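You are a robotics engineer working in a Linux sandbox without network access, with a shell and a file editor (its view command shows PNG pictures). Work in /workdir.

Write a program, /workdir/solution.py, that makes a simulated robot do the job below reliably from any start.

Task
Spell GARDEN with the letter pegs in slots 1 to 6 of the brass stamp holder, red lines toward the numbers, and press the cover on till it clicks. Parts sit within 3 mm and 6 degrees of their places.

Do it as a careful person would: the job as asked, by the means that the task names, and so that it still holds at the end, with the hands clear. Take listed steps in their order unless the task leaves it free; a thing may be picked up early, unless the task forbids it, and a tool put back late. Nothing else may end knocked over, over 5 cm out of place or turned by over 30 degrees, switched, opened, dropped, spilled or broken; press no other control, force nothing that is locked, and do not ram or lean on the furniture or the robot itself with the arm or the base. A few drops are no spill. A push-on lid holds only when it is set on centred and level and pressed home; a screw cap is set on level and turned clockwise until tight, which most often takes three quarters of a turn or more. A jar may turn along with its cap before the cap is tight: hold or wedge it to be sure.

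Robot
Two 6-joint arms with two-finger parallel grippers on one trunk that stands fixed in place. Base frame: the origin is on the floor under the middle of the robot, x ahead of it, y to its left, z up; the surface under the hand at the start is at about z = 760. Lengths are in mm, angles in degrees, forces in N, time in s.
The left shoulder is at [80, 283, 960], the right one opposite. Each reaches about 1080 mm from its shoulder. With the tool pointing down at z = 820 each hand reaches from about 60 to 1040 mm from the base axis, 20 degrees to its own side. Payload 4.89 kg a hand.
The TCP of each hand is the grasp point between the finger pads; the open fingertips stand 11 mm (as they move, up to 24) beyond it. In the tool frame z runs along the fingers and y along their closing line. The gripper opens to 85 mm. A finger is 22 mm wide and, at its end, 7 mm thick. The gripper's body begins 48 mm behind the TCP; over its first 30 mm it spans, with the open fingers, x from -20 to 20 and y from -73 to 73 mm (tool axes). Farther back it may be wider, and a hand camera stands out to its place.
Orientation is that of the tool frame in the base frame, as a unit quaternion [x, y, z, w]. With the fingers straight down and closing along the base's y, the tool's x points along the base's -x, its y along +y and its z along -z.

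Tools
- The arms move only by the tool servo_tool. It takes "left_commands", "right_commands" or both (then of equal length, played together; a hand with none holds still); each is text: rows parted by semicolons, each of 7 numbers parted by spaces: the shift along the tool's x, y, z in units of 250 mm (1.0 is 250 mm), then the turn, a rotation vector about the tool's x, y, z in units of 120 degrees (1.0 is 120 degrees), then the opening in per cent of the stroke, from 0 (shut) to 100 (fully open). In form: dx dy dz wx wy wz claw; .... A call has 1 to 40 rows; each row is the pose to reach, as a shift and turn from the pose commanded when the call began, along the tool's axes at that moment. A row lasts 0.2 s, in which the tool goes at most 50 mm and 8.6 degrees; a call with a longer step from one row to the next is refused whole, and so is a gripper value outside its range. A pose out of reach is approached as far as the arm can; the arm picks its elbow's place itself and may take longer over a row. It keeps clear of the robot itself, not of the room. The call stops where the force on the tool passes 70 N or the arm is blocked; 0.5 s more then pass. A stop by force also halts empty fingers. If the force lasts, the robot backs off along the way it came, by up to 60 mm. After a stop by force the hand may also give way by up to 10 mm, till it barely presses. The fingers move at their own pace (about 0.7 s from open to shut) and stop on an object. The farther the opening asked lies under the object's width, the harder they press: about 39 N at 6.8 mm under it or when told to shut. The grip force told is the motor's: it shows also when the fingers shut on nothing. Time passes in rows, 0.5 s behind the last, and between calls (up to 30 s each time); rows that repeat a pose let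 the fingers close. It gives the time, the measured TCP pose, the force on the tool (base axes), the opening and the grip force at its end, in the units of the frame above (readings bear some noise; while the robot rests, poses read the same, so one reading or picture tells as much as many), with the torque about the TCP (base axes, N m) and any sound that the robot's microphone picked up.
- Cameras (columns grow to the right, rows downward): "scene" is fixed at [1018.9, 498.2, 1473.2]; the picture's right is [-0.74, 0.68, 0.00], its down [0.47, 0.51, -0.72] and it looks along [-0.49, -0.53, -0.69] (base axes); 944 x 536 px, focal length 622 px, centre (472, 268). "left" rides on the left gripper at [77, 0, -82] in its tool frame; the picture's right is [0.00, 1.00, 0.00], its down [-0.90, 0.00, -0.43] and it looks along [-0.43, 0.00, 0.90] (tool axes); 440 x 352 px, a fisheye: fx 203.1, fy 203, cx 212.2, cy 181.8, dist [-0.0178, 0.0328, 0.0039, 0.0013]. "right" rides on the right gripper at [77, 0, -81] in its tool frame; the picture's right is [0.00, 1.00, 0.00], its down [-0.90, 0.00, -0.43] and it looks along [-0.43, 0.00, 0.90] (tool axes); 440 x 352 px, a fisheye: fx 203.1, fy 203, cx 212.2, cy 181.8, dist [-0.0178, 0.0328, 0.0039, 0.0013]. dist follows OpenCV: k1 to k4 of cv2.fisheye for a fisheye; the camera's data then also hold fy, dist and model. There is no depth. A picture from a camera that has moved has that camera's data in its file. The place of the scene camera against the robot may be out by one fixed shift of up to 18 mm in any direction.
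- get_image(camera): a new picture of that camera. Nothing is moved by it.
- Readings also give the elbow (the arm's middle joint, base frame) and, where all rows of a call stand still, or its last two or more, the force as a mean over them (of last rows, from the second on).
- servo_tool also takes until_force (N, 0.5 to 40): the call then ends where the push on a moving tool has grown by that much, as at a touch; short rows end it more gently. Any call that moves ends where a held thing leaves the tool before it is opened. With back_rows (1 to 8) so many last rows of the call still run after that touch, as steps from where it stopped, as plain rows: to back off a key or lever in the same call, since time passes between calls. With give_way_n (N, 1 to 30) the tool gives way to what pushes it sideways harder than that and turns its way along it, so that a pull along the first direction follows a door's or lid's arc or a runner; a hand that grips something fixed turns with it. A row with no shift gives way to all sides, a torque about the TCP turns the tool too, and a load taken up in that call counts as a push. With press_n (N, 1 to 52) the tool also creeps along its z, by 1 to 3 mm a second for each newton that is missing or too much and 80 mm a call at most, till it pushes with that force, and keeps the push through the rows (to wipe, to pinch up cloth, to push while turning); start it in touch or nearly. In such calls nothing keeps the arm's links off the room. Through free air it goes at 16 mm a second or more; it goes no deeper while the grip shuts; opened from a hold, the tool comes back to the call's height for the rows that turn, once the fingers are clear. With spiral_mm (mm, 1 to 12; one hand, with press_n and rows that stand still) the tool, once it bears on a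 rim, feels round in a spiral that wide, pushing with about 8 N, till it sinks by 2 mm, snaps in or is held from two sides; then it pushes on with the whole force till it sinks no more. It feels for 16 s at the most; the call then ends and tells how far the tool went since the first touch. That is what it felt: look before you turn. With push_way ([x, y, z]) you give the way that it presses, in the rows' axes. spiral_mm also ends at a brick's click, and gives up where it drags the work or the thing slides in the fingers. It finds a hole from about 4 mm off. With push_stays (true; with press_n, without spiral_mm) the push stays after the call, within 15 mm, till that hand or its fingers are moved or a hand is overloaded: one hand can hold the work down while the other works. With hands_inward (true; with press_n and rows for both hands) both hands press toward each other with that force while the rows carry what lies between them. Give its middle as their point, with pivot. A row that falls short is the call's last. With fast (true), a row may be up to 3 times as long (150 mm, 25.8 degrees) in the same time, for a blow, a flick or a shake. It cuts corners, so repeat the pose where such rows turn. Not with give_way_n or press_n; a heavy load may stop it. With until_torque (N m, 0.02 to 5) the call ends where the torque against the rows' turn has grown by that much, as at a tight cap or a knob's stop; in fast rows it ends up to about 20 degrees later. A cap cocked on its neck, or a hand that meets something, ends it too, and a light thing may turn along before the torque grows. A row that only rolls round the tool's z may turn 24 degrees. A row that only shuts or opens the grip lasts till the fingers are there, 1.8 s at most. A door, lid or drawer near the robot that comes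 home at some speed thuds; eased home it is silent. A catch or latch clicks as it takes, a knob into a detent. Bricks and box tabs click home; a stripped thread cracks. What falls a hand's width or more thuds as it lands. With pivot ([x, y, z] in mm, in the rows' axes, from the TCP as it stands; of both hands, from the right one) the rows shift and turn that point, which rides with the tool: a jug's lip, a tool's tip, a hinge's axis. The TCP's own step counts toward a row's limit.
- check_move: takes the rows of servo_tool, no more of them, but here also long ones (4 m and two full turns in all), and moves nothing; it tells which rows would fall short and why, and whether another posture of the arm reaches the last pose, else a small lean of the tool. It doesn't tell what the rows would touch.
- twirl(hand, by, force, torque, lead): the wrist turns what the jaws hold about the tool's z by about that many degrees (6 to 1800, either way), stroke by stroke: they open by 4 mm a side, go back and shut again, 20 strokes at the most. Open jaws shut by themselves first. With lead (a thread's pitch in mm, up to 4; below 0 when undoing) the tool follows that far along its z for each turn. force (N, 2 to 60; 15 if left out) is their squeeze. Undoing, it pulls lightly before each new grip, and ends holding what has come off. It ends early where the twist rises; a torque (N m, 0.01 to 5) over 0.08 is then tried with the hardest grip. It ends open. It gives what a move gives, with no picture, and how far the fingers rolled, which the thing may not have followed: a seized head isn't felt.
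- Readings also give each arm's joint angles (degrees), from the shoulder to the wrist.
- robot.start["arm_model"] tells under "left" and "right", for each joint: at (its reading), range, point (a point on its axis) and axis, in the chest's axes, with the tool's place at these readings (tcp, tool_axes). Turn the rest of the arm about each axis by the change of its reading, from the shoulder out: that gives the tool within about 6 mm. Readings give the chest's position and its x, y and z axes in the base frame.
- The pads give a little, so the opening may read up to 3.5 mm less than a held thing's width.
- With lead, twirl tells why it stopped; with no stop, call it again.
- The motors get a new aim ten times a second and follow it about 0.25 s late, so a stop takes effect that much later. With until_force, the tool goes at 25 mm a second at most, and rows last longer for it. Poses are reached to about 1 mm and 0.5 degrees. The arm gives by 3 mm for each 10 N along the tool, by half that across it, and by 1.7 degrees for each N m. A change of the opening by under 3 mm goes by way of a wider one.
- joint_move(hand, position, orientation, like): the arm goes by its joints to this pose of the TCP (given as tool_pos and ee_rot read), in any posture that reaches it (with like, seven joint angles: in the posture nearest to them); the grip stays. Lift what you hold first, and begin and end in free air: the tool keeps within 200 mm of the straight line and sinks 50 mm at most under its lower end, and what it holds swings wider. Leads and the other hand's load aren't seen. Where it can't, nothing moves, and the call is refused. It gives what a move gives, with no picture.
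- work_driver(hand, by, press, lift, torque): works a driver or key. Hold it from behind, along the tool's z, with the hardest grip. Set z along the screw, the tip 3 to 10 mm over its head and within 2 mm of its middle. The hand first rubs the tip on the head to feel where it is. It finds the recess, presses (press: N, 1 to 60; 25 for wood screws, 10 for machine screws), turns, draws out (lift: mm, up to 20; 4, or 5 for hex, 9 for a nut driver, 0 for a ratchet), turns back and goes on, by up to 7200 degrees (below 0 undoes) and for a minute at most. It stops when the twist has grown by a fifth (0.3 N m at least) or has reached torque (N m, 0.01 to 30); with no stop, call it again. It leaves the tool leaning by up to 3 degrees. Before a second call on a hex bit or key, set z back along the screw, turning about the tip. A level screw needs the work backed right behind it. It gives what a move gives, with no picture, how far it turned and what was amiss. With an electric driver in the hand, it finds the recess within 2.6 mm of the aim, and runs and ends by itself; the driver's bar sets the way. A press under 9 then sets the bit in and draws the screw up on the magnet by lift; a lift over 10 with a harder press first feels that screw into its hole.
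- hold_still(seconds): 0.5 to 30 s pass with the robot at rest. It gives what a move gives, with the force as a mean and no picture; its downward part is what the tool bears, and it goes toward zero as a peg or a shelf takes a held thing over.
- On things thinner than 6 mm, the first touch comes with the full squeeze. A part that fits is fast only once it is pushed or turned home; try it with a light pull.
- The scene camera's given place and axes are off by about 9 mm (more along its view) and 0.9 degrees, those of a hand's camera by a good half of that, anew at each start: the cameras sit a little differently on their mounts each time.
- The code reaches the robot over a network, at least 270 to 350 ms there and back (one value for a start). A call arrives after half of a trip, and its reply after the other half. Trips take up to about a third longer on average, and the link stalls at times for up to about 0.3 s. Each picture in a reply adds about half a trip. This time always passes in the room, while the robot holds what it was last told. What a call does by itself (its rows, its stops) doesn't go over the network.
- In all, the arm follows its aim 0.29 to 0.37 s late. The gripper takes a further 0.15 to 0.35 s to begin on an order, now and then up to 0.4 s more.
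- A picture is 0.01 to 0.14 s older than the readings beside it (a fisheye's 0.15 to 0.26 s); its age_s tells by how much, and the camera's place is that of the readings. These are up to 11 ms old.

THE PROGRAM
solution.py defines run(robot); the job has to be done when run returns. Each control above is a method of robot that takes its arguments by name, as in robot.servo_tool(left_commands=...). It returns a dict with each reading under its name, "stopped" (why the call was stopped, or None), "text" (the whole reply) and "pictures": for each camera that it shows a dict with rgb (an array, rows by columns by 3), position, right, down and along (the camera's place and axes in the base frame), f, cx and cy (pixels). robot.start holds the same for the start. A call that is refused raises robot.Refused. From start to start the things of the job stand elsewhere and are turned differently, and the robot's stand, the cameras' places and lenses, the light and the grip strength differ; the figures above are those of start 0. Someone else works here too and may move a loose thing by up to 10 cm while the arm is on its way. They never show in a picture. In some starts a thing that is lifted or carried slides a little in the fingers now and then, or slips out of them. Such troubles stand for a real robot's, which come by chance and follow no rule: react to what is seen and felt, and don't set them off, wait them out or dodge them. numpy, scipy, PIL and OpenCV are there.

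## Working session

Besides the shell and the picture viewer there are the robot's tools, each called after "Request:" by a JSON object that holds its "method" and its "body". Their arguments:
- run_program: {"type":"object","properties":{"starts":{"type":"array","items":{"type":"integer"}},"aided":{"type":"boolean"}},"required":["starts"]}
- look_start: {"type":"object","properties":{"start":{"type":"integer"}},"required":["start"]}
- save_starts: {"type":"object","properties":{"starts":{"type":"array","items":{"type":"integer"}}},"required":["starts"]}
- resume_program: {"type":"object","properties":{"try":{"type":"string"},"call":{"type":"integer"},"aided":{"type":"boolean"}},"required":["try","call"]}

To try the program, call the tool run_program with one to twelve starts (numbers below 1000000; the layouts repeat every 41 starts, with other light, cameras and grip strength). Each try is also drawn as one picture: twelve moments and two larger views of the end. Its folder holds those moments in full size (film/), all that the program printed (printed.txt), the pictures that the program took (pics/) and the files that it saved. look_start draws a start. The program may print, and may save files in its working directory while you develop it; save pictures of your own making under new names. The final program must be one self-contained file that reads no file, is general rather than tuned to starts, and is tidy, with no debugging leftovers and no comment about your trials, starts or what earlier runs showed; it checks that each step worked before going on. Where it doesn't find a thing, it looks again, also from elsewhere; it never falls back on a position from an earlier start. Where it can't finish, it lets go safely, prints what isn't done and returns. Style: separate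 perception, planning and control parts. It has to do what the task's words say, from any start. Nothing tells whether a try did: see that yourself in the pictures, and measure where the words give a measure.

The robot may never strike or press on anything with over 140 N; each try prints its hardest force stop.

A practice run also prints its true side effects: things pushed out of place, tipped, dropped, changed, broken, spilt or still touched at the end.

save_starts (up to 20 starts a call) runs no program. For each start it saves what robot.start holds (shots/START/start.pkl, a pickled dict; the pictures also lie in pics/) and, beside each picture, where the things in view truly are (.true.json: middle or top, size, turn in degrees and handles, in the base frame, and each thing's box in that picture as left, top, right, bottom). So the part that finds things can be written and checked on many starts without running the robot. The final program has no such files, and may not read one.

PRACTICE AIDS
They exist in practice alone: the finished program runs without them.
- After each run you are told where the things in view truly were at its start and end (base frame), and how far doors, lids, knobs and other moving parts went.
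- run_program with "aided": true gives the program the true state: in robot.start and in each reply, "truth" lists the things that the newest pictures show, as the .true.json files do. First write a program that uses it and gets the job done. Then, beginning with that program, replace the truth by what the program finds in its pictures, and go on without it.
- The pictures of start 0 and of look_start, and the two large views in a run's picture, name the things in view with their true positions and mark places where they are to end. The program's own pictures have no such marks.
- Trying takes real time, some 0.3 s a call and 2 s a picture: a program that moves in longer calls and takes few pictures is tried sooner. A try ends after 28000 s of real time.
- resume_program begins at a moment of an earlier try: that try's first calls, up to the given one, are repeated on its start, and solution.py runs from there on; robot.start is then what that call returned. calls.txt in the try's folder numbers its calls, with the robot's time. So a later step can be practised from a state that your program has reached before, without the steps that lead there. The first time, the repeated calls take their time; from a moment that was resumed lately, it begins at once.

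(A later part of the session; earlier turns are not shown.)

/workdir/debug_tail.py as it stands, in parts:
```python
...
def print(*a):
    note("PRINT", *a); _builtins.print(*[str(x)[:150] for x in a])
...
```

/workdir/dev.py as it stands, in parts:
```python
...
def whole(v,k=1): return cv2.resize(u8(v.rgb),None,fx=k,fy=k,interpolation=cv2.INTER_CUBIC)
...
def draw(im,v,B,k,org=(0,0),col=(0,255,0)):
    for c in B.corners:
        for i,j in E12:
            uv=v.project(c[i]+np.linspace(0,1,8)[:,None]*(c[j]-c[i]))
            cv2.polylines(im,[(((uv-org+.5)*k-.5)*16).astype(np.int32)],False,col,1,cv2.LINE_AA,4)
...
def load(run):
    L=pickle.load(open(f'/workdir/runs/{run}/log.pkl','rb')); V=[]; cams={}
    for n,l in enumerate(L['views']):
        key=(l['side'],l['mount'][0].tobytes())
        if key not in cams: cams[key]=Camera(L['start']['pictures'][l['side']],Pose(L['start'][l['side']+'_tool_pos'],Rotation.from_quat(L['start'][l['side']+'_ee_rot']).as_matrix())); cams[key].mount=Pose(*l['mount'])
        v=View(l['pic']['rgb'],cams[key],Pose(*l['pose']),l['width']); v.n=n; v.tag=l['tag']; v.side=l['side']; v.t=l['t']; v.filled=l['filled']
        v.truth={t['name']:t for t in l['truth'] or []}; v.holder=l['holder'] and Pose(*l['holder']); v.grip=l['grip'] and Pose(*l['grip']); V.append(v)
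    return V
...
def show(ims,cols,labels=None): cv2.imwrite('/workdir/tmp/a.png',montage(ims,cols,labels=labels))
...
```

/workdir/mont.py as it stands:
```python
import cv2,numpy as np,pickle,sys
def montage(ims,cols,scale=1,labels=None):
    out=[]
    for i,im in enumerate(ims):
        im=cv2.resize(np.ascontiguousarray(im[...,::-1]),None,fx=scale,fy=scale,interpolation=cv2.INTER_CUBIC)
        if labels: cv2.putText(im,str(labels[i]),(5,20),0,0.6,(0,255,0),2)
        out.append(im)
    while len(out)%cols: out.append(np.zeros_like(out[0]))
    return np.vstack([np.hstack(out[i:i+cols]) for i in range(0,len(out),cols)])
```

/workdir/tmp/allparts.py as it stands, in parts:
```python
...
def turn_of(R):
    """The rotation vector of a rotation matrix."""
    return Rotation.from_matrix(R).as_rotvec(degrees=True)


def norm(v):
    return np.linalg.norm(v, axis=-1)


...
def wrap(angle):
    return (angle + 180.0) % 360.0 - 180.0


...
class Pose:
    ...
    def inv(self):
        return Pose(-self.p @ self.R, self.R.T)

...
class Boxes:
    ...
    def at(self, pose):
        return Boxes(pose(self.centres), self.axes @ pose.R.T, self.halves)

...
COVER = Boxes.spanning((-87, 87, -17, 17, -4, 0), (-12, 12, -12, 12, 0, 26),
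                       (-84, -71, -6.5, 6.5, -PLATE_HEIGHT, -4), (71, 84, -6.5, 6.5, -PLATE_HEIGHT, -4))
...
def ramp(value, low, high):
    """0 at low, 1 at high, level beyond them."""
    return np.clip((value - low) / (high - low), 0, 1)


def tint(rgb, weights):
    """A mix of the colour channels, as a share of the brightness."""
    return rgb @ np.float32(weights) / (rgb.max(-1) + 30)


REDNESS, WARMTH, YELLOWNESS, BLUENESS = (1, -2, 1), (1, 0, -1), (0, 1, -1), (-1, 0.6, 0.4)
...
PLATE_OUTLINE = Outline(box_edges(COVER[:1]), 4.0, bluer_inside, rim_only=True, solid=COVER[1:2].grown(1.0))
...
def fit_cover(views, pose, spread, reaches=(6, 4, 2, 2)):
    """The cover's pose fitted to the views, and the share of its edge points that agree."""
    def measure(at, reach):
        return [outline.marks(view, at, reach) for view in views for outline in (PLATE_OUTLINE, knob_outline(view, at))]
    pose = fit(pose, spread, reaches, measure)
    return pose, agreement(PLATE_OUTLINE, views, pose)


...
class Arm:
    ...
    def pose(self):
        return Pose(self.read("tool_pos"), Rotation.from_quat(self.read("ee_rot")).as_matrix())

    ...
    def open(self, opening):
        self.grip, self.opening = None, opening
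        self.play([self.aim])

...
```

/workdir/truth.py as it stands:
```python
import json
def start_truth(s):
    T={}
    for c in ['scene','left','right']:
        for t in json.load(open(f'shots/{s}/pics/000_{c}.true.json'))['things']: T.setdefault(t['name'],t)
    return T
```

```bash
cd /workdir && cat parts/g_control.py
```

```text
# ======================================================================================
# Control
# ======================================================================================

class Trouble(Exception):
    """A step did not come out as planned; place is where things may lie otherwise than known."""

    def __init__(self, message, place=None):
        super().__init__(message)
        self.place = place


class Arm:
    """One arm. aim is the pose last commanded, to which the rows of the next call refer."""

    def __init__(self, robot, side):
        self.robot, self.side, self.reading = robot, side, robot.start
        self.kinematics = Kinematics(robot.start, side)
        self.camera = Camera(robot.start["pictures"][side], self.pose)
        self.aim, self.opening, self.grip = self.pose, FULL_OPENING, None
        self.sounds, self.losses = [], []

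    def read(self, name):
        return self.reading[f"{self.side}_{name}"]

    @property
    def pose(self):
        return Pose(self.read("tool_pos"), Rotation.from_quat(self.read("ee_rot")).as_matrix())

    def play(self, poses, **options):
        """Run one call through these poses; True if it was stopped."""
        steps = [self.aim.inv() @ pose for pose in poses]
        rows = [np.r_[step.p / 250, turn_of(step.R) / 120, 100 * self.opening / FULL_OPENING] for step in steps]
        text = "; ".join(" ".join(f"{value:.7f}" for value in row) for row in rows)
        try:
            self.reading = self.robot.servo_tool(**{f"{self.side}_commands": text}, **options)
        except self.robot.Refused as refusal:
            raise Trouble(f"the {self.side} arm refused a move: {refusal}") from refusal
        self.sounds += [text for text in self.reading["text"].splitlines() if text.startswith("heard")]
        stopped = bool(self.reading["stopped"])
        self.aim = self.pose if stopped or norm(self.pose.p - poses[-1].p) > 15 else poses[-1]
        if self.grip and self.read("grip_width") < self.grip.width - 6:
            self.grip = None
            self.losses.append(self.pose.p)
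            raise Trouble(f"the {self.side} hand lost what it held", self.pose.p)
        return stopped

    def travel(self, goal, height):
        """Go to a pose in free air by way of this height."""
        start = self.aim
        height = 0.0 if is_at(start, goal, 12, 6) else height
        legs = [(start.at_height(max(height, start.p[2])), 14.0), (goal.at_height(max(height, goal.p[2])), 45.0),
                (goal, 25.0)]
        legs = [leg for leg, before in zip(legs, [start, legs[0][0], legs[1][0]]) if max(leg[0].apart(before)) > 0.01]
        poses = self.kinematics.route(start, np.array(self.read("joint angles"))[self.kinematics.used], legs)
        if poses is None:
            raise Trouble(f"the {self.side} arm has no way to {goal.p.round()}")
        poses.append(goal)
        for first in range(0, len(poses), 21):
            if self.play(poses[first:first + 21]):
                raise Trouble(f"the {self.side} arm was stopped: {self.reading['stopped']}")
        if not is_at(self.pose, goal, 12, 4):
            raise Trouble(f"the {self.side} arm fell short of {goal.p.round()}")
        self.trim(0.4 + 0.4 * ramp(norm(goal.p - start.p), 50, 300))

    def trim(self, share):
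        """Rows are relative, so that small errors add up: draw the aim toward the measured pose."""
        self.aim = self.aim.nudged(share * np.r_[self.pose.p - self.aim.p, 0.5 * turn_of(self.pose.R @ self.aim.R.T)])

    def feel(self, legs, force):
        """Go slowly along legs (end, step) until the push grows by force; True at such a touch."""
        poses = [self.aim]
        for end, step in legs:
            poses += line(poses[-1], end, step)
        touched = self.play(poses[1:], until_force=force)
        if touched:
            way = unit(poses[-1].p - poses[-2].p)
            on_line = poses[-1].shifted(way * ((self.pose.p - poses[-1].p) @ way))
            self.aim = on_line if norm(on_line.p - self.pose.p) < 4 else self.pose
        elif norm(np.array(self.read("contact_force"))) < 2.5:
            self.trim(0.5)
        return touched

    def search(self, force, width):
        """Press along the fingers and feel round in a spiral until what is held sinks in."""
        self.play([self.aim] * 3, press_n=force, spiral_mm=width)
        self.aim = self.pose

    def open(self, opening):
        self.grip, self.opening = None, opening
        self.play([self.aim])

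    def close_on(self, grip, tool):
        """Shut the fingers on a thing for this grip, which asks for the given tool pose; False if none is there."""
        self.open(grip.width - 12)
        width = self.read("grip_width")
        if width > grip.width - 6:
            along_pads = (tool.inv() @ self.pose).p * [1, 0, 1]
            self.grip = Grip(grip.solid, grip.tool @ Pose(along_pads), width)
        return self.grip is not None

    def photograph(self):
        picture = self.robot.get_image(camera=self.side)["pictures"][self.side]
        return View(picture["rgb"], self.camera, self.pose, self.read("grip_width"))
```

```bash
cd /workdir && cat parts/h_job.py
```

```text
class Arms:
    """Both arms. One works at a time, while the other waits at its own side."""

    def __init__(self, robot, scene):
        self.scene = scene
        self.by_side = {side: Arm(robot, side) for side in ("left", "right")}
        self.parked = set()

    def __iter__(self):
        return iter(self.by_side.values())

    def __getitem__(self, side):
        return self.by_side[side]

    def nearest(self, point):
        """The arm that holds something, else the one nearer to the point."""
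        return min(self, key=lambda arm: (not arm.grip, norm(point - arm.kinematics.base)))

    def park(self, arm):
        if arm not in self.parked:
            base = arm.kinematics.base
            place = [base[0] + 440, base[1] + 110 * np.sign(base[1]), self.scene.table + 220]
            arm.travel(Pose(place, DOWN), self.scene.table + TRAVEL_HEIGHT)
            self.parked.add(arm)

    def go(self, arm, goal, opening=FULL_OPENING):
        for other in self:
            if other is not arm:
                self.park(other)
        self.parked.discard(arm)
        if not arm.grip:
            arm.opening = opening
        arm.travel(goal, self.scene.table + TRAVEL_HEIGHT)


# ======================================================================================
# Looking about
# ======================================================================================

# A sight is the camera's distance from what it aims at, and the tool's yaw and tilt.
OVERVIEW = (255, 0, 0)
SEARCH_SIGHTS = [OVERVIEW, (205, 0, 0), (220, 0, 20), (220, 0, -20)]
STATIONS = {"left": [(805, 60), (615, 60), (615, 250), (805, 250), (805, 440), (615, 440)],
            "right": [(805, -130), (615, -130), (615, -340), (805, -340)]}
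OTHER_STATIONS = {"left": [(700, -20), (560, 150), (850, 150), (700, 350), (560, 540), (780, 560)],
                  "right": [(560, -40), (850, -40), (700, -240), (560, -460), (800, -460)]}
CALIBRATION_VIEWS = [((215, 0, 0), 0), ((215, 0, 0), 130), ((215, 0, 0), -130), ((160, 0, 25), 0), ((190, 0, -20), 0),
                     ((150, -80, 0), 0), ((150, 80, 0), 0)]  # a sight, and how far left of the holder it aims


def in_working_area(point):
    return 420 < point[0] < 930 and abs(point[1]) < 660


class Lookout:
    """Takes the hands' cameras about and keeps the scene up to date."""

    def __init__(self, arms, scene, planner):
        self.arms, self.scene, self.planner = arms, scene, planner
        self.search_sights = itertools.cycle(SEARCH_SIGHTS)

    def look(self, arm, target, sights):
        """Views of a point from those sights that the arm can take."""
        views = []
        for sight in sights:
            tool = self.planner.viewpoint(arm.side, arm.camera.mount, target, *sight)
            if tool:
                tool = tool.at_height(max(tool.p[2], self.scene.table + TRAVEL_HEIGHT)) if arm.grip else tool
                self.arms.go(arm, tool)
                views.append(arm.photograph())
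        return views

    def overviews(self, arm, places, sight=OVERVIEW):
        """Views from above of one place after the other, each taken when it is asked for."""
        for x, y in places:
            yield from self.look(arm, np.array([x, y, self.scene.table]), [sight])

    def find_holder(self, arm):
        scene = self.scene
        x, y = scene.holder.p[:2] if scene.holder else (670, 40)
        around = [(x, y), (x + 20, y + 110), (x + 20, y - 110), (x - 90, y), (x + 110, y)]
        for view in self.overviews(arm, around + STATIONS[arm.side] + OTHER_STATIONS[arm.side]):
            holder = find_holder(view, scene.table, scene.filled)
            if holder:
                scene.holder = holder
                return
        raise Trouble("the holder is not to be seen")

    def follow_holder(self, arm, view, screens=NOTHING):
        """Refit the holder to a view; if it has been moved, find it again and give False."""
        holder = track_holder(view, self.scene.holder, self.scene.filled, screens)
        if holder:
            self.scene.holder = holder
        else:
            self.find_holder(arm)
        return holder is not None

    def calibrate(self, arm):
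        """Measure how the camera sits on the hand, from views all round the empty holder."""
        scene = self.scene
        for attempt in range(4):
            if attempt or not scene.holder:
                self.find_holder(arm)
            views = []
            for (distance, yaw, tilt), aside in CALIBRATION_VIEWS:
                sight = distance + 10 * attempt, yaw + 12 * attempt, tilt
                views += self.look(arm, scene.holder.p + [0, aside, 0], [sight])
            bodies = [spot_holder(view, scene.table)[0] for view in views]
            middle = np.median([body.p for body in bodies], 0)
            pairs = [(view, body) for view, body in zip(views, bodies) if norm(body.p - middle) < 30]
            if len(pairs) >= 6 - attempt // 2:
                holder, share = calibrate(arm.camera, *zip(*pairs), scene.table)
                if share > 0.75 - 0.05 * attempt:
                    scene.holder, scene.table = holder, holder.p[2] - HOLDER_HEIGHT
                    return
                arm.camera.mount = arm.camera.given_mount
        raise Trouble(f"the {arm.side} camera could not be calibrated")

    def first_survey(self):
        views = []
        for arm in self.arms:
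            self.calibrate(arm)
            views += self.overviews(arm, STATIONS[arm.side])
        self.note_all(views)
        self.scene.spare_homes = {peg.letter: peg.pose for peg in self.scene.pegs
                                  if peg.letter and peg.letter not in WORD and peg.upright}

    def survey(self, stations):
        """Look over the whole working area again, each time from another sight."""
        sight = next(self.search_sights)
        self.note_all([view for arm in self.arms for view in self.overviews(arm, stations[arm.side], sight)])

    def note_all(self, views):
        self.scene.cover = find_cover(views, self.scene.table) or self.scene.cover
        self.scene.spots = even_spots(views, self.scene.table)
        self.note_pegs(views, in_working_area)

    def note_pegs(self, views, wanted):
        """Enter the pegs that the views show, and drop those that they speak against."""
        found = find_pegs(views, self.scene.table, wanted, self.scene.holder, self.scene.filled)
        letters, kept = {peg.letter for peg in found} - {None}, []
        for old in self.scene.pegs:
            twin = next((peg for peg in found if norm(peg.middle - old.middle) < 18), None)
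            seen = best_views(views, old.middle, 2)
            if twin:
                twin.letter = twin.letter or (None if old.letter in letters else old.letter)
            elif old.letter not in letters and not (wanted(old.middle) and seen and evidence_for(seen, old.pose) < 0.3):
                kept.append(old)
        self.scene.pegs = kept + found

    def search_around(self, point):
        """Look over the neighbourhood of a point afresh."""
        scene, (x, y) = self.scene, point[:2]
        views = list(self.overviews(self.arms.nearest(point), [(x - 10, y - 60), (x + 110, y), (x - 10, y + 60)]))
        closest_first = sorted(views, key=lambda view: view.grain(scene.holder.p))
        holder = next(filter(None, (find_holder(view, scene.table, scene.filled) for view in closest_first)), None)
        if holder and not is_at(holder, scene.holder, 5, 2):
            scene.holder = holder
        scene.cover = scene.cover or find_cover(views, scene.table)
        self.note_pegs(views, lambda place: in_working_area(place) and norm((place - point)[:2]) < 170)

    def examine(self, peg):
        """Look at a peg closely, from the side of its letter if it lies."""
        face, middle = peg.pose.R[:, 2], peg.middle
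        yaw = heading(-face) if abs(face[2]) < 0.9 else 0.0
        arm = self.arms.nearest(middle)
        views = self.look(arm, middle, [(165, yaw - 35, -15), (150, yaw, 25), (165, yaw + 35, -15)])
        if len(views) < 2:
            views += self.look(arm, middle, [(160, -60, 0), (160, 60, 0)])
        self.note_pegs(views, lambda place: norm((place - middle)[:2]) < 75)
        for other in self.scene.pegs:
            other.examined |= norm(other.middle - middle) < 25

    def candidate(self, letter):
        """The peg with this letter, else a fallen one whose letter is hidden; examined if it isn't upright."""
        scene = self.scene
        for stations in (None, OTHER_STATIONS, STATIONS):
            if stations:
                self.survey(stations)
            for _ in range(12):
                peg = scene.peg(letter)
                if peg and (peg.upright or peg.examined):
                    return peg
                doubtful = [other for other in scene.pegs if not other.examined and (stations or not other.letter)]
                peg = peg or min(doubtful, key=lambda other: other.likeness, default=None)
                if not peg:
                    break
                self.examine(peg)
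            hidden = [peg for peg in scene.pegs if not peg.letter and not peg.upright]
            if hidden:
                return max(hidden, key=lambda peg: peg.evidence)
        raise Trouble(f"the peg {letter} is not to be seen")

    def examine_cover(self):
        """Look at the cover closely from both sides, searching for it if it isn't where it was."""
        scene = self.scene
        for stations in (None, None, OTHER_STATIONS, STATIONS, None):
            if stations:
                self.survey(stations)
            if scene.cover:
                yaw = wrap(2 * scene.cover.yaw + 180) / 2
                sights = [(165, yaw - 50, 0), (185, yaw, -20), (165, yaw + 50, 0)]
                views = self.look(self.arms.nearest(scene.cover.p), scene.cover.p, sights)
                starts = filter(None, (scene.cover, find_cover(views, scene.table)))
                pose, share = max((refine_cover(views, start) for start in starts), key=lambda fitted: fitted[1])
                if share > 0.55:
                    scene.cover = pose
                    return
                place, scene.cover = scene.cover.p, None
                self.search_around(place)
        raise Trouble("the cover is not to be seen")


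# ======================================================================================
# The job
# ======================================================================================

SHANK_LENGTH = PEG_LENGTH - HEAD_LENGTH
PIN_HEIGHT = 15.0


class Job:
    """Sets the six pegs and then the cover, checking each step and taking it up again if it failed."""

    def __init__(self, robot):
        self.scene = Scene()
        self.arms = Arms(robot, self.scene)
        self.planner = Planner(self.scene, {arm.side: arm.kinematics for arm in self.arms})
        self.lookout = Lookout(self.arms, self.scene, self.planner)
        self.covered, self.letter_in_hand, self.doubted = False, None, []
        self.patience = 12

    def do(self):
        if not self.persist(self.lookout.first_survey, tries=2):
            return
        for _ in range(3):
            for slot in range(len(WORD)):
                if slot not in self.scene.filled:
                    self.persist(self.set_letter, slot)
            if self.persist(self.proofread) and len(self.scene.filled) == len(WORD):
                self.covered = self.persist(self.set_cover)
                break
        for letter in self.scene.spare_homes:
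            self.persist(self.restore, letter)

    def persist(self, step, *arguments, tries=5):
        """Run a step until it works, tidying up after each failure; False if it never does."""
        for _ in range(min(tries, self.patience)):
            try:
                self.tidy_up()
                step(*arguments)
                return True
            except Trouble as trouble:
                print(f"{step.__name__}: {trouble}")
                self.patience -= 1
                self.doubted += [] if trouble.place is None else [trouble.place]
        return False

    def tidy_up(self):
        """Put down whatever a hand still holds, and look where things may have changed."""
        for arm in self.arms:
            if arm.grip:
                self.put_down(arm, self.planner.refuges(arm.side, arm.grip, arm.pose))
        while self.doubted:
            self.lookout.search_around(self.doubted.pop())

    def finish(self):
        self.doubted, self.patience = [], 4
        for arm in self.arms:
            self.persist(self.arms.park, arm, tries=2)
        undone = [f"{letter} is not in slot {slot + 1}" for slot, letter in enumerate(WORD) if slot not in self.scene.filled]
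        undone += [] if self.covered else ["the cover is not on"]
        print("Not done: " + "; ".join(undone) if undone else f"{WORD} is set and the cover has clicked on.")

    # ---- Taking and putting down

    def take(self, arm, tool, grip):
        """Go in along the fingers to this pose and close on the thing there."""
        entry = arm.aim
        above = tool @ Pose([0, 0, (tool.inv() @ entry).p[2] + 4])
        arm.feel([(above, 4.0), (tool @ Pose([0, 0, -4]), 4.0), (tool, 2.0)], force=4)
        opening = arm.opening
        if norm(arm.pose.p - tool.p) > 5:
            problem = "a finger met something"
        elif not arm.close_on(grip, tool):
            problem = "the fingers closed on nothing"
        else:
            return
        self.planner.failed.append(tool)
        self.release(arm, opening)
        raise Trouble(problem, tool.p)

    def release(self, arm, opening):
        """Open the fingers and draw them back until they are clear."""
        arm.open(opening)
        arm.play(line(arm.aim, self.planner.approach(arm.aim, opening), 10.0))

    def put_down(self, arm, places):
        """Lower what the hand holds onto the first of these places that is free."""
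        grip = arm.grip
        for place in itertools.islice(places, 4):
            tool = place @ grip.tool
            self.arms.go(arm, tool.shifted(SAFE_HEIGHT * UP))
            landed = arm.feel([(tool.shifted((BOARD_HEIGHT + 3) * UP), 5.0), (tool.shifted(-8 * UP), 1.5)], force=3)
            if landed and arm.pose.p[2] < tool.p[2] + BOARD_HEIGHT + 6:
                rest = arm.pose @ grip.tool.inv()
                self.release(arm, grip.width + 10)
                if grip.solid is COVER:
                    self.scene.cover = rest
                else:
                    self.scene.pegs.append(Peg(rest, self.letter_in_hand))
                return
            self.scene.spots = [spot for spot in self.scene.spots if norm((spot - place.p)[:2]) > 45]
        raise Trouble("there is no free place to put something down")

    def above(self, arm, place, height):
        """The tool's pose that holds its load this high above a place in the holder's frame."""
        return (self.scene.holder @ place).shifted(height * UP) @ arm.grip.tool

    def fit_in(self, arm, place, depth, sight):
        """Lower the arm's load to a place in the holder's frame; for the last depth, slot or pins guide it."""
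        def way(*legs):
            return [(self.above(arm, place, height), step) for height, step in legs]

        def left_to_go():
            return arm.pose.p[2] - self.above(arm, place, 0).p[2]

        for _ in range(4):
            self.arms.go(arm, self.above(arm, place, SAFE_HEIGHT - HOLDER_HEIGHT + depth))
            if not sight(arm) or arm.feel(way((depth + 26, 4.0), (depth + 4, 4.0)), force=4) or not sight(arm):
                continue
            arm.feel(way((depth + 2, 1.5), (depth - 5, 1.5), (-4, 3.0)), force=8)
            if abs(left_to_go() - depth) < 6:
                arm.search(force=10, width=4)
            if left_to_go() < depth - 6:
                return
        raise Trouble("the way into the holder is not free", self.scene.holder.p)

    # ---- The pegs

    def fetch(self, letter, grips, goal):
        """Get a peg into a hand that can bring it to goal(), regripping as needed; None if it is there already."""
        for _ in range(10):
            peg = self.lookout.candidate(letter)
            if peg.letter == letter and is_at(peg.pose, goal()):
                return None
            pickup = peg.upright and self.planner.delivery(peg.pose, grips, goal(), self.scene.solids(peg))
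            if pickup:
                return self.pick_peg(peg, pickup)
            plan = self.planner.regrip(peg, grips, goal())
            if not plan:
                raise Trouble("a peg lies where no hand can take it", peg.middle)
            self.put_down(self.pick_peg(peg, plan[0]), plan[1])
        raise Trouble(f"the peg {letter} does not come to stand")

    def set_letter(self, slot):
        scene = self.scene
        arm = self.fetch(WORD[slot], setting_grips(slot, scene.filled), lambda: scene.seat(slot))
        if arm:
            self.insert(arm, slot)
        else:
            scene.pegs.remove(scene.peg(WORD[slot]))
        scene.filled = tuple(sorted(scene.filled + (slot,)))

    def restore(self, letter):
        """Stand a spare peg back in its place if something that fell has upset it."""
        home, peg = self.scene.spare_homes[letter], self.scene.peg(letter)
        upset = not peg or not is_at(peg.pose, home, 35, 20)
        if upset and any(norm((place - home.p)[:2]) < 170 for arm in self.arms for place in arm.losses):
            arm = self.fetch(letter, PLAIN_GRIPS, lambda: home)
            if arm:
                self.put_down(arm, [home.at_height(self.scene.table + PEG_LENGTH)])

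    def pick_peg(self, peg, pickup):
        """Take a last look at a peg and grip it; gives the arm that holds it."""
        arm, scene = self.arms[pickup.side], self.scene
        self.arms.go(arm, self.planner.approach(peg.pose @ pickup.grip.tool, pickup.opening), pickup.opening)
        seen = confirm_peg(arm.photograph(), peg, scene.table, scene.solids(peg))
        if not seen:
            raise Trouble("the peg is not where it was", peg.middle)
        scene.pegs[scene.pegs.index(peg)] = seen
        if seen.letter != peg.letter or seen.pose.apart(peg.pose)[1] > 25:
            raise Trouble("the peg is not as it was read")
        self.take(arm, seen.pose @ pickup.grip.tool, pickup.grip)
        scene.pegs.remove(seen)
        self.letter_in_hand = seen.letter
        return arm

    def sight_peg(self, arm):
        """Measure the held peg and the holder in one picture; False if the holder had been moved."""
        view = arm.photograph()
        pose = find_held_peg(view, arm.pose @ arm.grip.tool.inv(), self.letter_in_hand)
        if not pose:
            raise Trouble("the peg sits badly in the fingers")
        arm.grip.tool = pose.inv() @ arm.pose
        return self.lookout.follow_holder(arm, view, PEG.at(pose).grown(1.0))

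    def insert(self, arm, slot):
        place = seat(slot).shifted([0.6 * free_side(slot, self.scene.filled), 0, 0])
        self.fit_in(arm, place, SHANK_LENGTH, self.sight_peg)
        self.release(arm, arm.grip.width + 8)
        self.check_seated(arm, slot)

    def check_seated(self, arm, slot):
        scene, view = self.scene, arm.photograph()
        scene.holder = track_holder(view, scene.holder, scene.filled + (slot,)) or scene.holder
        peg = refine_peg([view], scene.seat(slot))
        if peg.letter != WORD[slot] or not is_at(peg.pose, scene.seat(slot)):
            raise Trouble("the peg is not down in its slot", scene.holder.p)

    def proofread(self):
        """Read the word in the holder; a slot that doesn't show its letter counts as empty again."""
        scene = self.scene
        arm = self.arms.nearest(scene.cover.p if scene.cover else scene.holder.p)
        yaw = wrap(2 * scene.holder.yaw + 180) / 2
        views = self.lookout.look(arm, scene.holder.p, [(160, yaw, 15)])
        if not views or not self.lookout.follow_holder(arm, views[0]):
            raise Trouble("the holder is not where it was")
        likeness = letters_seated(views, scene.holder, scene.filled)
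        scene.filled = tuple(slot for slot in scene.filled if not 0 < likeness[slot] < 0.7)

    # ---- The cover

    def set_cover(self):
        for _ in range(3):
            self.lookout.examine_cover()
            plan = self.planner.cover_delivery(self.scene.cover)
            if plan:
                self.press_on(self.pick_cover(plan[0]), plan[1])
                return
            plan = self.planner.cover_relay()
            if not plan:
                raise Trouble("the cover lies where no hand can take it")
            self.put_down(self.pick_cover(plan[0]), plan[1])
        raise Trouble("the cover does not come to stand")

    def pick_cover(self, pickup):
        arm, scene = self.arms[pickup.side], self.scene
        opening = pickup.opening + 4
        self.arms.go(arm, self.planner.approach(scene.cover @ pickup.grip.tool, opening), opening)
        cover, share = fit_cover([arm.photograph()], scene.cover, [1, 1, 0.5, 0, 0.5, 1], (3, 2, 2))
        if share < 0.4:
            raise Trouble("the cover is not as it was seen")
        self.take(arm, cover @ pickup.grip.tool, pickup.grip)
        scene.cover = None
        return arm

    def sight_cover(self, arm):
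        """Measure the held cover and the holder in one picture; False if the holder had been moved."""
        view = arm.photograph()
        pose, share = fit_cover([view], arm.pose @ arm.grip.tool.inv(), [1, 1.5, 1, 0, 1.5, 4])
        if share < 0.35:
            raise Trouble("the cover sits badly in the fingers")
        arm.grip.tool = pose.inv() @ arm.pose
        return self.lookout.follow_holder(arm, view, COVER.at(pose).grown(1.0))

    def press_on(self, arm, place):
        """Set the cover on its pins and press, harder each time, until it clicks."""
        arm.sounds.clear()
        self.fit_in(arm, place, PIN_HEIGHT, self.sight_cover)
        for force in (12, 25, 40):
            arm.feel([(self.above(arm, place, -force / 3 - 5), 1.5)], force)
            if any("snap" in sound or "click" in sound for sound in arm.sounds):
                break
        else:
            if not arm.feel([(self.above(arm, place, PIN_HEIGHT + 4), 1.5)], force=5):
                raise Trouble("the cover does not click", self.scene.holder.p)
        self.release(arm, arm.grip.width + 16)


def run(robot):
    job = Job(robot)
    try:
        job.do()
    finally:
        job.finish()
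```

```bash
cd /workdir && cat dev.py && cat t38.py && cat t42.py && cat debug_tail.py && cat faults.py && cat buildf.sh && cat ed.py && cat rep.py
```

```text
"""offline helpers: load the parts, load logs"""
import sys,pickle,glob,json,time,os
from mont import montage
from truth import start_truth
SRC=''.join(open(f).read() for f in sorted(glob.glob('/workdir/parts/[a-y]_*.py')))
open('/workdir/tmp/allparts.py','w').write(SRC)
sys.path.insert(0,'/workdir/tmp')
from allparts import *
np.set_printoptions(precision=2,suppress=True,linewidth=170)
def u8(a): return np.clip(a,0,255).astype(np.uint8)
def load_old(run):
    L=pickle.load(open(f'runs/{run}/log.pkl','rb')); cams={}; V=[]
    for l in L:
        if l['side']=='scene': continue
        if l['side'] not in cams: cams[l['side']]=Camera(l['pic'],Pose(*l['pose']))
        v=View(l['pic']['rgb'],cams[l['side']],Pose(*l['pose']),min(85,l.get('width',85))); v.tag=l['tag']; v.side=l['side']; v.truth=l.get('truth'); V.append(v)
    return V,cams
E12=[(i,j) for i in range(8) for j in range(i) if bin(i^j).count('1')==1]
def crop(v,p,half,k):
    c=np.round(v.project(np.array(p,float))).astype(int); org=c-half
    M=np.array([[k,0,-org[0]*k+(k-1)/2],[0,k,-org[1]*k+(k-1)/2]],float)
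    return cv2.warpAffine(u8(v.rgb),M,(int(2*half*k),int(2*half*k)),flags=cv2.INTER_CUBIC),org
def whole(v,k=1): return cv2.resize(u8(v.rgb),None,fx=k,fy=k,interpolation=cv2.INTER_CUBIC)
def dots(im,uv,k,org=(0,0),col=(0,255,0),r=1):
    for q in uv: cv2.circle(im,tuple((((q-org+.5)*k-.5)*16).astype(int)),r*16,col,-1,cv2.LINE_AA,4)
def draw(im,v,B,k,org=(0,0),col=(0,255,0)):
    for c in B.corners:
        for i,j in E12:
            uv=v.project(c[i]+np.linspace(0,1,8)[:,None]*(c[j]-c[i]))
            cv2.polylines(im,[(((uv-org+.5)*k-.5)*16).astype(np.int32)],False,col,1,cv2.LINE_AA,4)
def load_cal(run):
    V,cams=load_old(run); s=int(run.split('start')[1]); M=pickle.load(open('tmp/mounts2.pkl','rb'))
    for side in cams:
        if (s,side) in M: cams[side].mount=Pose(*M[s,side])
    return V,cams
def flat(v,pose,w,h,res):
    u=(np.arange(int(w*res))+.5)/res-w/2; t=-((np.arange(int(h*res))+.5)/res-h/2)
    P=pose.p+u[None,:,None]*pose.R[:,0]+t[:,None,None]*pose.R[:,1]
    m=v.project(P).astype(np.float32)
    return cv2.remap(v.rgb,m[...,0],m[...,1],cv2.INTER_CUBIC)
def top_pose(t): return Pose(t['centre'],rot_z(t['yaw'])).at_height(t['foot_top_z'][1])
def load(run):
    L=pickle.load(open(f'/workdir/runs/{run}/log.pkl','rb')); V=[]; cams={}
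    for n,l in enumerate(L['views']):
        key=(l['side'],l['mount'][0].tobytes())
        if key not in cams: cams[key]=Camera(L['start']['pictures'][l['side']],Pose(L['start'][l['side']+'_tool_pos'],Rotation.from_quat(L['start'][l['side']+'_ee_rot']).as_matrix())); cams[key].mount=Pose(*l['mount'])
        v=View(l['pic']['rgb'],cams[key],Pose(*l['pose']),l['width']); v.n=n; v.tag=l['tag']; v.side=l['side']; v.t=l['t']; v.filled=l['filled']
        v.truth={t['name']:t for t in l['truth'] or []}; v.holder=l['holder'] and Pose(*l['holder']); v.grip=l['grip'] and Pose(*l['grip']); V.append(v)
    return V
def held_letter(v):
    p=(v.tool@v.grip.inv())(PEG_MIDDLE); c=[(norm(p-t['centre']),k[7].upper(),t) for k,t in v.truth.items() if 'peg' in k]
    return min(c,key=lambda c:c[0]) if c else (99,None,None)
def true_holder(V,v):
    """holder pose from the truth of the nearest view that has it (rounded to 1 mm and 1 degree)"""
    t=min((w for w in V if 'stamp holder' in w.truth),key=lambda w:abs(w.n-v.n-0.1*0)).truth['stamp holder']
    return Pose([t['centre'][0],t['centre'][1],t['foot_top_z'][0]+20],rot_z(t['yaw']))@Pose([0,3,0])
def show(ims,cols,labels=None): cv2.imwrite('/workdir/tmp/a.png',montage(ims,cols,labels=labels))
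def load_best(run):
    V=load(run); M=pickle.load(open('/workdir/tmp/best_mounts.pkl','rb'))
    for v in V:
        if (run,v.side) in M: v.camera.mount=Pose(*M[run,v.side])
    return V
def runs_of(args): return [r.split('/')[-1] for p in args for r in sorted(glob.glob(f'/workdir/runs/{p}*')) if os.path.exists(r+'/log.pkl')]
from dev import *
ims=[];lab=[]
want=[a.split(':') for a in sys.argv[1:]]
for run,n in want:
    v=load(runs_of([run])[0])[int(n)]
    exp=v.tool@v.grip.inv(); pose,share=fit_cover([v],exp,[1,1.5,1,0,1.5,4]); t=v.truth.get('clear cover')
    d=exp.inv()@pose; print(run,v.n,'share %.2f'%share,d.p,turn_of(d.R),pose.p,'%.1f'%pose.yaw,t and (t['centre'],t['yaw']))
    k=3; im=whole(v,k); im2=im.copy(); draw(im2,v,COVER[:1].at(pose),k)
    ims+=[im[140*k:260*k,50*k:370*k],im2[140*k:260*k,50*k:370*k]]; lab+=[run+' '+n]*2
show(ims,2,lab)
from dev import *
D=[]; cases=[]
for run in runs_of(['013','014','017','019']):
    V=load(run); I=[];O=[]
    for v in V:
        if 'sight_cover' in v.tag or 'pick_cover' in v.tag or 'examine_cover' in v.tag:
            t=v.truth.get('clear cover')
            if not t: continue
            v2=View.__new__(View); v2.__dict__.update({k:v.__dict__[k] for k in('camera','tool','gripper','rgb','n','tag','grip')}); v2.true=t; v2.run=run; cases.append(v2)
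            if 'sight_cover' not in v.tag: continue
            pose,share=fit_cover([v],v.tool@v.grip.inv(),[1,1.5,1,0,1.5,4])
            if norm(pose.p[:2]-t['centre'][:2])>1.8 or share<0.75: continue
            m=PLATE_OUTLINE.marks(v,pose,2.0); h=m.hits(pose)
            I.append(sample(v.rgb,m.pixels[h]-1.3*m.across[h])); O.append(sample(v.rgb,m.pixels[h]+1.5*m.across[h]))
    if not I: continue
    I,O=np.vstack(I),np.vstack(O)
    A=np.c_[O.reshape(-1,1),np.tile(np.eye(3),(len(O),1))]; x=np.linalg.lstsq(A,I.ravel(),rcond=None)[0]
    r=I-0.45*O
    print(run,len(I),'keep %.2f'%x[0],'adds',x[1:],'res %.1f'%np.std(A@x-I.ravel()),'r blue',np.percentile(tint(r,BLUENESS),[5,50,95]),'r G',np.percentile(r[:,1],[5,50,95]),'inner blue',np.percentile(tint(I,BLUENESS),[5,50,95]))
pickle.dump(cases,open('tmp/cover_cases.pkl','wb')); print(len(cases))


# ---------------------------------------------------------------- development logging
import pickle as _pickle, time as _time, builtins as _builtins, traceback as _tb, functools as _ft, re as _re
np.set_printoptions(precision=2, suppress=True, linewidth=200)
_LOG = dict(views=[], calls=[], start=None); _STATE = dict(t=0.0, truth={}, depth=0, job=None)
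def note(*a):
    with open("notes.txt", "a") as f: _builtins.print("%6.1f" % _STATE["t"], " " * _STATE["depth"], *a, file=f)
def print(*a):
    note("PRINT", *a); _builtins.print(*[str(x)[:150] for x in a])
def _fmt(x):
    if isinstance(x, Pose): return "<%s yaw %.1f z%s>" % (x.p, x.yaw, x.R[:, 2])
    if isinstance(x, Peg): return "Peg(%s mid %s yaw %.1f z%s like %.2f ev %.2f)" % (x.letter, x.middle, x.pose.yaw, x.pose.R[:, 2], x.likeness, x.evidence)
    if isinstance(x, Arm): return x.side
    if isinstance(x, View): return "view%s" % getattr(x, "n", "")
    if isinstance(x, Pickup): return "Pickup(%s w%.0f open %.0f cost %.1f %s)" % (x.side, x.grip.width, x.opening, x.cost, _fmt(x.grip.tool))
    if isinstance(x, (list, tuple)): return "[" + ("\n            " if x and isinstance(x[0], Peg) else " ").join(_fmt(y) for y in x) + "]"
    if isinstance(x, (float, np.floating)): return "%.2f" % x
    if isinstance(x, (int, str, bool, dict, type(None), np.ndarray, np.bool_)): return str(x)
    return "_"
def _trace(owner, name, args=True, brief=False):
    f = owner[name] if isinstance(owner, dict) else getattr(owner, name)
    @_ft.wraps(f)
    def g(*a, **k):
        if not brief: note(">", name, _fmt([x for x in a if _fmt(x) != "_"]) if args else "")
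        _STATE["depth"] += 1; t = _time.process_time()
        try: r = f(*a, **k)
        finally: _STATE["depth"] -= 1
        if brief or r is not None: note("<", name, _fmt(r), "cpu %.1f" % (_time.process_time() - t))
        return r
    if isinstance(owner, dict): owner[name] = g
    else: setattr(owner, name, g)
for _owner, _names in ((Job, "set_letter restore pick_peg insert check_seated proofread set_cover pick_cover press_on take put_down fit_in"),
                       (Lookout, "find_holder calibrate survey search_around examine examine_cover candidate")):
    for _n in _names.split():
        if hasattr(_owner, _n): _trace(_owner, _n)
for _n in "calibrate find_pegs find_cover find_holder track_holder confirm_peg find_held_peg letters_seated".split():
    if _n in globals(): _trace(globals(), _n, brief=True)
_trace(Planner, "regrip", brief=True)
_photo = Arm.photograph
def _photograph(self):
    v = _photo(self); v.n = len(_LOG["views"]); job = _STATE["job"]; pic = _STATE["pic"]
    stack = [f.name for f in _tb.extract_stack() if f.name not in ("g", "_photograph")][-6:]
    _LOG["views"].append(dict(side=self.side, pic=pic, pose=(v.tool.p, v.tool.R), width=self.read("grip_width"), tag="/".join(stack), t=_STATE["t"],
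                              mount=(self.camera.mount.p, self.camera.mount.R), truth=_STATE.get("seen"), filled=job.scene.filled,
                              holder=job.scene.holder and (job.scene.holder.p, job.scene.holder.R), grip=self.grip and (self.grip.tool.p, self.grip.tool.R)))
    note("view%d" % v.n, self.side, "/".join(stack[-3:]), v.tool.p)
    return v
Arm.photograph = _photograph
_play = Arm.play
def _logged_play(self, poses, **o):
    try: return _play(self, poses, **o)
    finally:
        r = self.reading; extra = [l[:110] for l in r["text"].split("\n") if not _re.match("left|right|chest|time", l)]
        if o or extra or len(poses) == 1:
            note("  .", self.side, len(poses), o, self.pose.p, "err", self.pose.p - poses[-1].p, "F", self.read("contact_force"), "M", self.read("moment"), "w", self.read("grip_width"), self.read("finger_force"), extra)
Arm.play = _logged_play
class _Proxy:
    def __init__(self, robot): self.robot, self.start, self.Refused = robot, robot.start, robot.Refused
    def __getattr__(self, name):
        def call(**k):
            r = getattr(self.robot, name)(**k); _STATE["t"] = r.get("time") or _STATE["t"]
            _LOG["calls"].append((name, k, r))
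            if name == "get_image": _STATE["pic"] = r["pictures"][k["camera"]]; _STATE["seen"] = r.get("truth")
            for t in r.get("truth") or []:
                t = {"yaw": 0, "tilt": 0, "foot_top_z": 0, "centre": [0, 0, 0], **t}
                old = _STATE["truth"].get(t["name"]); _STATE["truth"][t["name"]] = t
                if old and (norm(np.array(old["centre"]) - t["centre"]) > 1.5 or abs(wrap(old["yaw"] - t["yaw"])) > 1.5 or old["tilt"] != t["tilt"]):
                    note("    TRUE", t["name"], t["centre"], "yaw", t["yaw"], "tilt", t["tilt"], t["foot_top_z"])
            return r
        return call
_init = Job.__init__
def _job_init(self, robot): _init(self, robot); _STATE["job"] = self
Job.__init__ = _job_init
_run = run
def run(robot):
    _LOG["start"] = dict(robot.start); t0 = _time.time()
    try: _run(_Proxy(robot))
    except BaseException: note(_tb.format_exc()); raise
    finally:
        note("END real %.0f cpu %.0f" % (_time.time() - t0, _time.process_time()))
        if type(robot).__name__ != "Replay": _pickle.dump(_LOG, open("log.pkl", "wb"))


# ---------------------------------------------------------------- practice only: let go on purpose
# FAULTS: thing -> list of (phase, argument); each is used once
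FAULTS = __FAULTS__
def _let_go(arm):
    note("FAULT: letting go at", arm.pose.p); grip = arm.grip
    arm.opening = grip.width + 12; arm.grip = None; arm.play([arm.aim]); arm.losses.append(arm.pose.p)
    raise Trouble(f"the {arm.side} hand lost what it held (on purpose)", arm.pose.p)
_fit_in = Job.fit_in
def _faulty_fit_in(self, arm, place, depth, sight):
    name = "cover" if arm.grip.solid is COVER else self.letter_in_hand
    if FAULTS.get(name):
        kind, height, shift, turn = FAULTS[name].pop(0)
        if kind == "holder":
            self.arms.go(arm, self.above(arm, place, SAFE_HEIGHT - HOLDER_HEIGHT + depth)); sight(arm)
            self.arms.go(arm, self.above(arm, place @ Pose(shift, rot(turn)), height))
        elif kind == "moving":
            self.arms.go(arm, arm.aim.at_height(self.scene.table + TRAVEL_HEIGHT))
            poses = line(arm.aim, Pose(arm.aim.p + shift, rot(turn) @ arm.aim.R), 45.0); poses += poses[-1:] * 2
            steps = [arm.aim.inv() @ pose for pose in poses]
            rows = [np.r_[s.p / 250, turn_of(s.R) / 120, 100 * (arm.opening if i < height else 45) / FULL_OPENING] for i, s in enumerate(steps)]
            arm.reading = arm.robot.servo_tool(**{arm.side + "_commands": "; ".join(" ".join(f"{v:.6f}" for v in r) for r in rows)}); arm.aim = arm.pose
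        elif kind == "side":
            cover = arm.aim @ arm.grip.tool.inv()
            self.arms.go(arm, arm.aim.shifted(height * UP)); self.arms.go(arm, (cover @ Pose(R=rot(np.array(turn) * .8))).shifted(height * UP) @ arm.grip.tool)
        elif kind == "here":
            self.arms.go(arm, Pose(arm.aim.p + shift + height * UP, rot(turn) @ arm.aim.R))
        else:
            self.arms.go(arm, Pose(self.scene.peg(kind).pose.p + shift + (height + 50) * UP, rot(turn) @ arm.aim.R))
        _let_go(arm)
    return _fit_in(self, arm, place, depth, sight)
Job.fit_in = _faulty_fit_in
_job_init2 = Job.__init__
def _patient(self, robot): _job_init2(self, robot); self.patience = 30
Job.__init__ = _patient
if FAULTS.get("only_cover"):
    def _do(self):
        self.persist(self.lookout.first_survey, tries=2)
        self.covered = self.persist(self.set_cover, tries=FAULTS["only_cover"])
    Job.do = _do
#!/bin/bash
# buildf.sh 'python dict of faults'
cd /workdir; ./build.sh >/dev/null; python - "$1" <<'P'
import sys
open('solution.py','a').write(open('faults.py').read().replace('__FAULTS__',sys.argv[1]))
P
python -m py_compile solution.py && wc -l solution.py
def sub(f,a,b,n=1):
    f=f if '/' in f or f.endswith('.py') else __import__('glob').glob(f'/workdir/parts/{f}_*.py')[0]
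    s=open(f).read(); assert s.count(a)==n,(f,s.count(a),a); open(f,'w').write(s.replace(a,b))
def between(f,a,b,new):
    f=f if '/' in f or f.endswith('.py') else __import__('glob').glob(f'/workdir/parts/{f}_*.py')[0]
    s=open(f).read(); assert s.count(a)==1,(f,s.count(a),a); i=s.index(a); j=s.index(b,i+len(a)) if b else len(s); open(f,'w').write(s[:i]+new+s[j:])
"""short report of runs: python rep.py 013"""
import sys,glob,re
import numpy as np
for d in sorted(glob.glob(f'/workdir/runs/{sys.argv[1]}*')):
    try: L=open(d+'/notes.txt').read().split('\n')
    except FileNotFoundError: print(d,'no notes'); continue
    cnt=lambda s: sum(s in l for l in L)
    F=[np.linalg.norm(eval(re.search(r' F (\[.*?\])',l).group(1))) for l in L if ' F [' in l]
    print('==',d.split('/')[-1],[l.strip() for l in L if 'END' in l],'views',sum(bool(re.match(r'\s*[\d.]+\s+view\d',l)) for l in L),'takes',cnt('> take'),'exam',cnt('> examine '),'around',cnt('> search_around'),'survey',cnt('> survey'),'spiral',cnt('spiral_mm'),'maxF %.0f'%max(F,default=0))
    for l in L:
        if 'PRINT' in l and 'is set and' not in l or 'Error' in l: print('    ',' '.join(l.split())[:170])
    H=set(re.findall(r"heard: ([^']*)",' '.join(L)))
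    if H!={'snap'}: print('     heard',H)
```

```bash
cd /workdir && cat > t43.py <<'E'
from dev import *
import allparts as A
cases=pickle.load(open('tmp/cover_cases.pkl','rb'))
held=[v for v in cases if 'sight_cover' in v.tag]
print(len(held), held[0].true)
def old(inner,outer): return norm(inner - outer) * ramp(tint(inner, BLUENESS) - tint(outer, BLUENESS), -0.005, 0.03)
def v1(inner,outer):
    r=inner-0.45*outer
    return old(inner,outer)*ramp(tint(r,BLUENESS),-0.04,0.04)
def v2(inner,outer):
    r=inner-0.45*outer
    return old(inner,outer)*ramp(tint(r,BLUENESS),-0.04,0.04)*ramp(r[...,1],5,30)
def v3(inner,outer):
    r=inner-0.45*outer
    return np.minimum(old(inner,outer),40)*ramp(tint(r,BLUENESS),-0.04,0.04)*ramp(r[...,1],5,30)
def v4(inner,outer):
    r=inner-0.45*outer
    return np.minimum(old(inner,outer),25)*ramp(tint(r,BLUENESS),-0.02,0.06)*ramp(r[...,1],5,30)
for name,f in [('old',old),('v1',v1),('v2',v2),('v3',v3),('v4',v4)]:
    A.PLATE_OUTLINE.contrast=f; rows=[]
    for v in held:
        exp=v.tool@v.grip.inv(); pose,share=fit_cover([v],exp,[1,1.5,1,0,1.5,4]); t=v.true
        rows.append((norm(pose.p[:2]-t['centre'][:2]),abs(wrap(2*(pose.yaw-t['yaw']))/2),share))
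    rows=np.array(rows); print(name,'pos med %.2f max %.2f'%(np.median(rows[:,0]),rows[:,0].max()),'yaw med %.2f max %.2f'%(np.median(rows[:,1]),rows[:,1].max()),'share',np.percentile(rows[:,2],[0,10,50]))
    for v,r in zip(held,rows):
        if r[0]>2.2 or r[1]>1.5: print('    ',v.run,v.n,r)
E
python t43.py
```

```text
49 {'name': 'clear cover', 'centre': [654.0, -2.0, 859.0], 'size': [174.0, 34.0, 50.0], 'yaw': -110.0, 'tilt': 0, 'foot_top_z': [834.0, 885.0]}
old pos med 0.71 max 8.77 yaw med 0.37 max 3.80 share [0.44 0.68 0.86]
     017_start45 55 [2.5  0.34 0.7 ]
     019_start42 54 [4.72 3.8  0.7 ]
     019_start42 55 [8.77 3.41 0.54]
     019_start56 84 [4.87 0.43 0.68]
v1 pos med 0.79 max 4.37 yaw med 0.40 max 3.77 share [0.58 0.74 0.89]
     017_start43 71 [2.2  0.02 0.89]
     017_start49 71 [3.26 1.51 0.76]
     019_start42 54 [4.37 3.77 0.73]
     019_start64 85 [0.65 1.7  0.71]
v2 pos med 0.82 max 4.32 yaw med 0.40 max 3.78 share [0.58 0.74 0.89]
     017_start43 71 [2.2  0.02 0.89]
     017_start49 71 [3.26 1.51 0.76]
     019_start42 54 [4.32 3.78 0.73]
     019_start64 85 [0.83 1.78 0.74]
v3 pos med 0.89 max 4.06 yaw med 0.34 max 3.68 share [0.62 0.76 0.89]
     014_start9 92 [2.45 1.9  0.74]
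     017_start43 71 [2.29 0.   0.89]
     017_start49 71 [3.44 1.49 0.79]
     019_start42 54 [4.06 3.68 0.73]
     019_start61 67 [2.23 0.63 0.77]
v4 pos med 1.05 max 3.83 yaw med 0.34 max 3.47 share [0.58 0.79 0.89]
     014_start11 103 [2.43 0.93 0.87]
     014_start9 92 [2.73 0.03 0.84]
     017_start43 71 [2.72 0.09 0.85]
     017_start49 71 [3.62 1.48 0.79]
     017_start51 70 [2.55 1.09 0.61]
     019_start42 54 [3.83 3.47 0.76]
     019_start61 67 [2.52 0.44 0.82]
```

```bash
cd /workdir && cat > t44.py <<'E'
from dev import *
import allparts as A
cases=pickle.load(open('tmp/cover_cases.pkl','rb'))
held=[v for v in cases if 'sight_cover' in v.tag]
def old(inner,outer): return norm(inner - outer) * ramp(tint(inner, BLUENESS) - tint(outer, BLUENESS), -0.005, 0.03)
def v2(inner,outer):
    r=inner-0.45*outer
    return old(inner,outer)*ramp(tint(r,BLUENESS),-0.04,0.04)*ramp(r[...,1],5,30)
A.PLATE_OUTLINE.contrast=v2
ims=[];lab=[]
for v in held:
    if (v.run,v.n) not in [('019_start42',54),('019_start42',55),('017_start49',71),('017_start43',71)]: continue
    exp=v.tool@v.grip.inv(); pose,share=fit_cover([v],exp,[1,1.5,1,0,1.5,4]); t=v.true
    d=exp.inv()@pose; print(v.run,v.n,'share %.2f'%share,d.p,turn_of(d.R),pose.p,'%.1f'%pose.yaw,(t['centre'],t['yaw'],t['foot_top_z']), exp.p, exp.yaw)
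    k=3; im=whole(v,k); im2=im.copy(); draw(im2,v,COVER[:1].at(pose),k); draw(im2,v,COVER[:1].at(exp),k,col=(255,0,0))
    ims+=[im[140*k:260*k,50*k:370*k],im2[140*k:260*k,50*k:370*k]]; lab+=[v.run+' %d'%v.n]*2
show(ims,2,lab)
E
python t44.py
```

```text
017_start43 71 share 0.89 [-0.53 -0.91  0.04] [ 0.    0.77 -0.51] [660.97  84.97 858.81] 107.0 ([659.0, 84.0, 861.0], -73.0, [835.0, 887.0]) [659.95  85.21 858.77] 107.49230729031349
017_start49 71 share 0.76 [ 0.41  2.46 -0.24] [-0.    0.01 -1.25] [627.01 108.59 860.24] 34.5 ([629.0, 106.0, 861.0], 36.0, [836.0, 887.0]) [628.12 106.35 860.48] 35.74246224464236
019_start42 54 share 0.73 [ 0.44 -4.91  3.05] [ 0.    0.46 -0.13] [627.93   7.32 862.82] 173.2 ([628.0, 3.0, 864.0], 177.0, [839.0, 889.0]) [627.81   2.39 859.78] 173.3527723585585
019_start42 55 share 0.94 [-0.32  4.92  0.38] [-0.   -0.27  3.67] [625.84   3.01 822.25] 176.9 ([626.0, 3.0, 824.0], 177.0, [798.0, 850.0]) [626.09   7.93 821.86] 173.19914096675097
```

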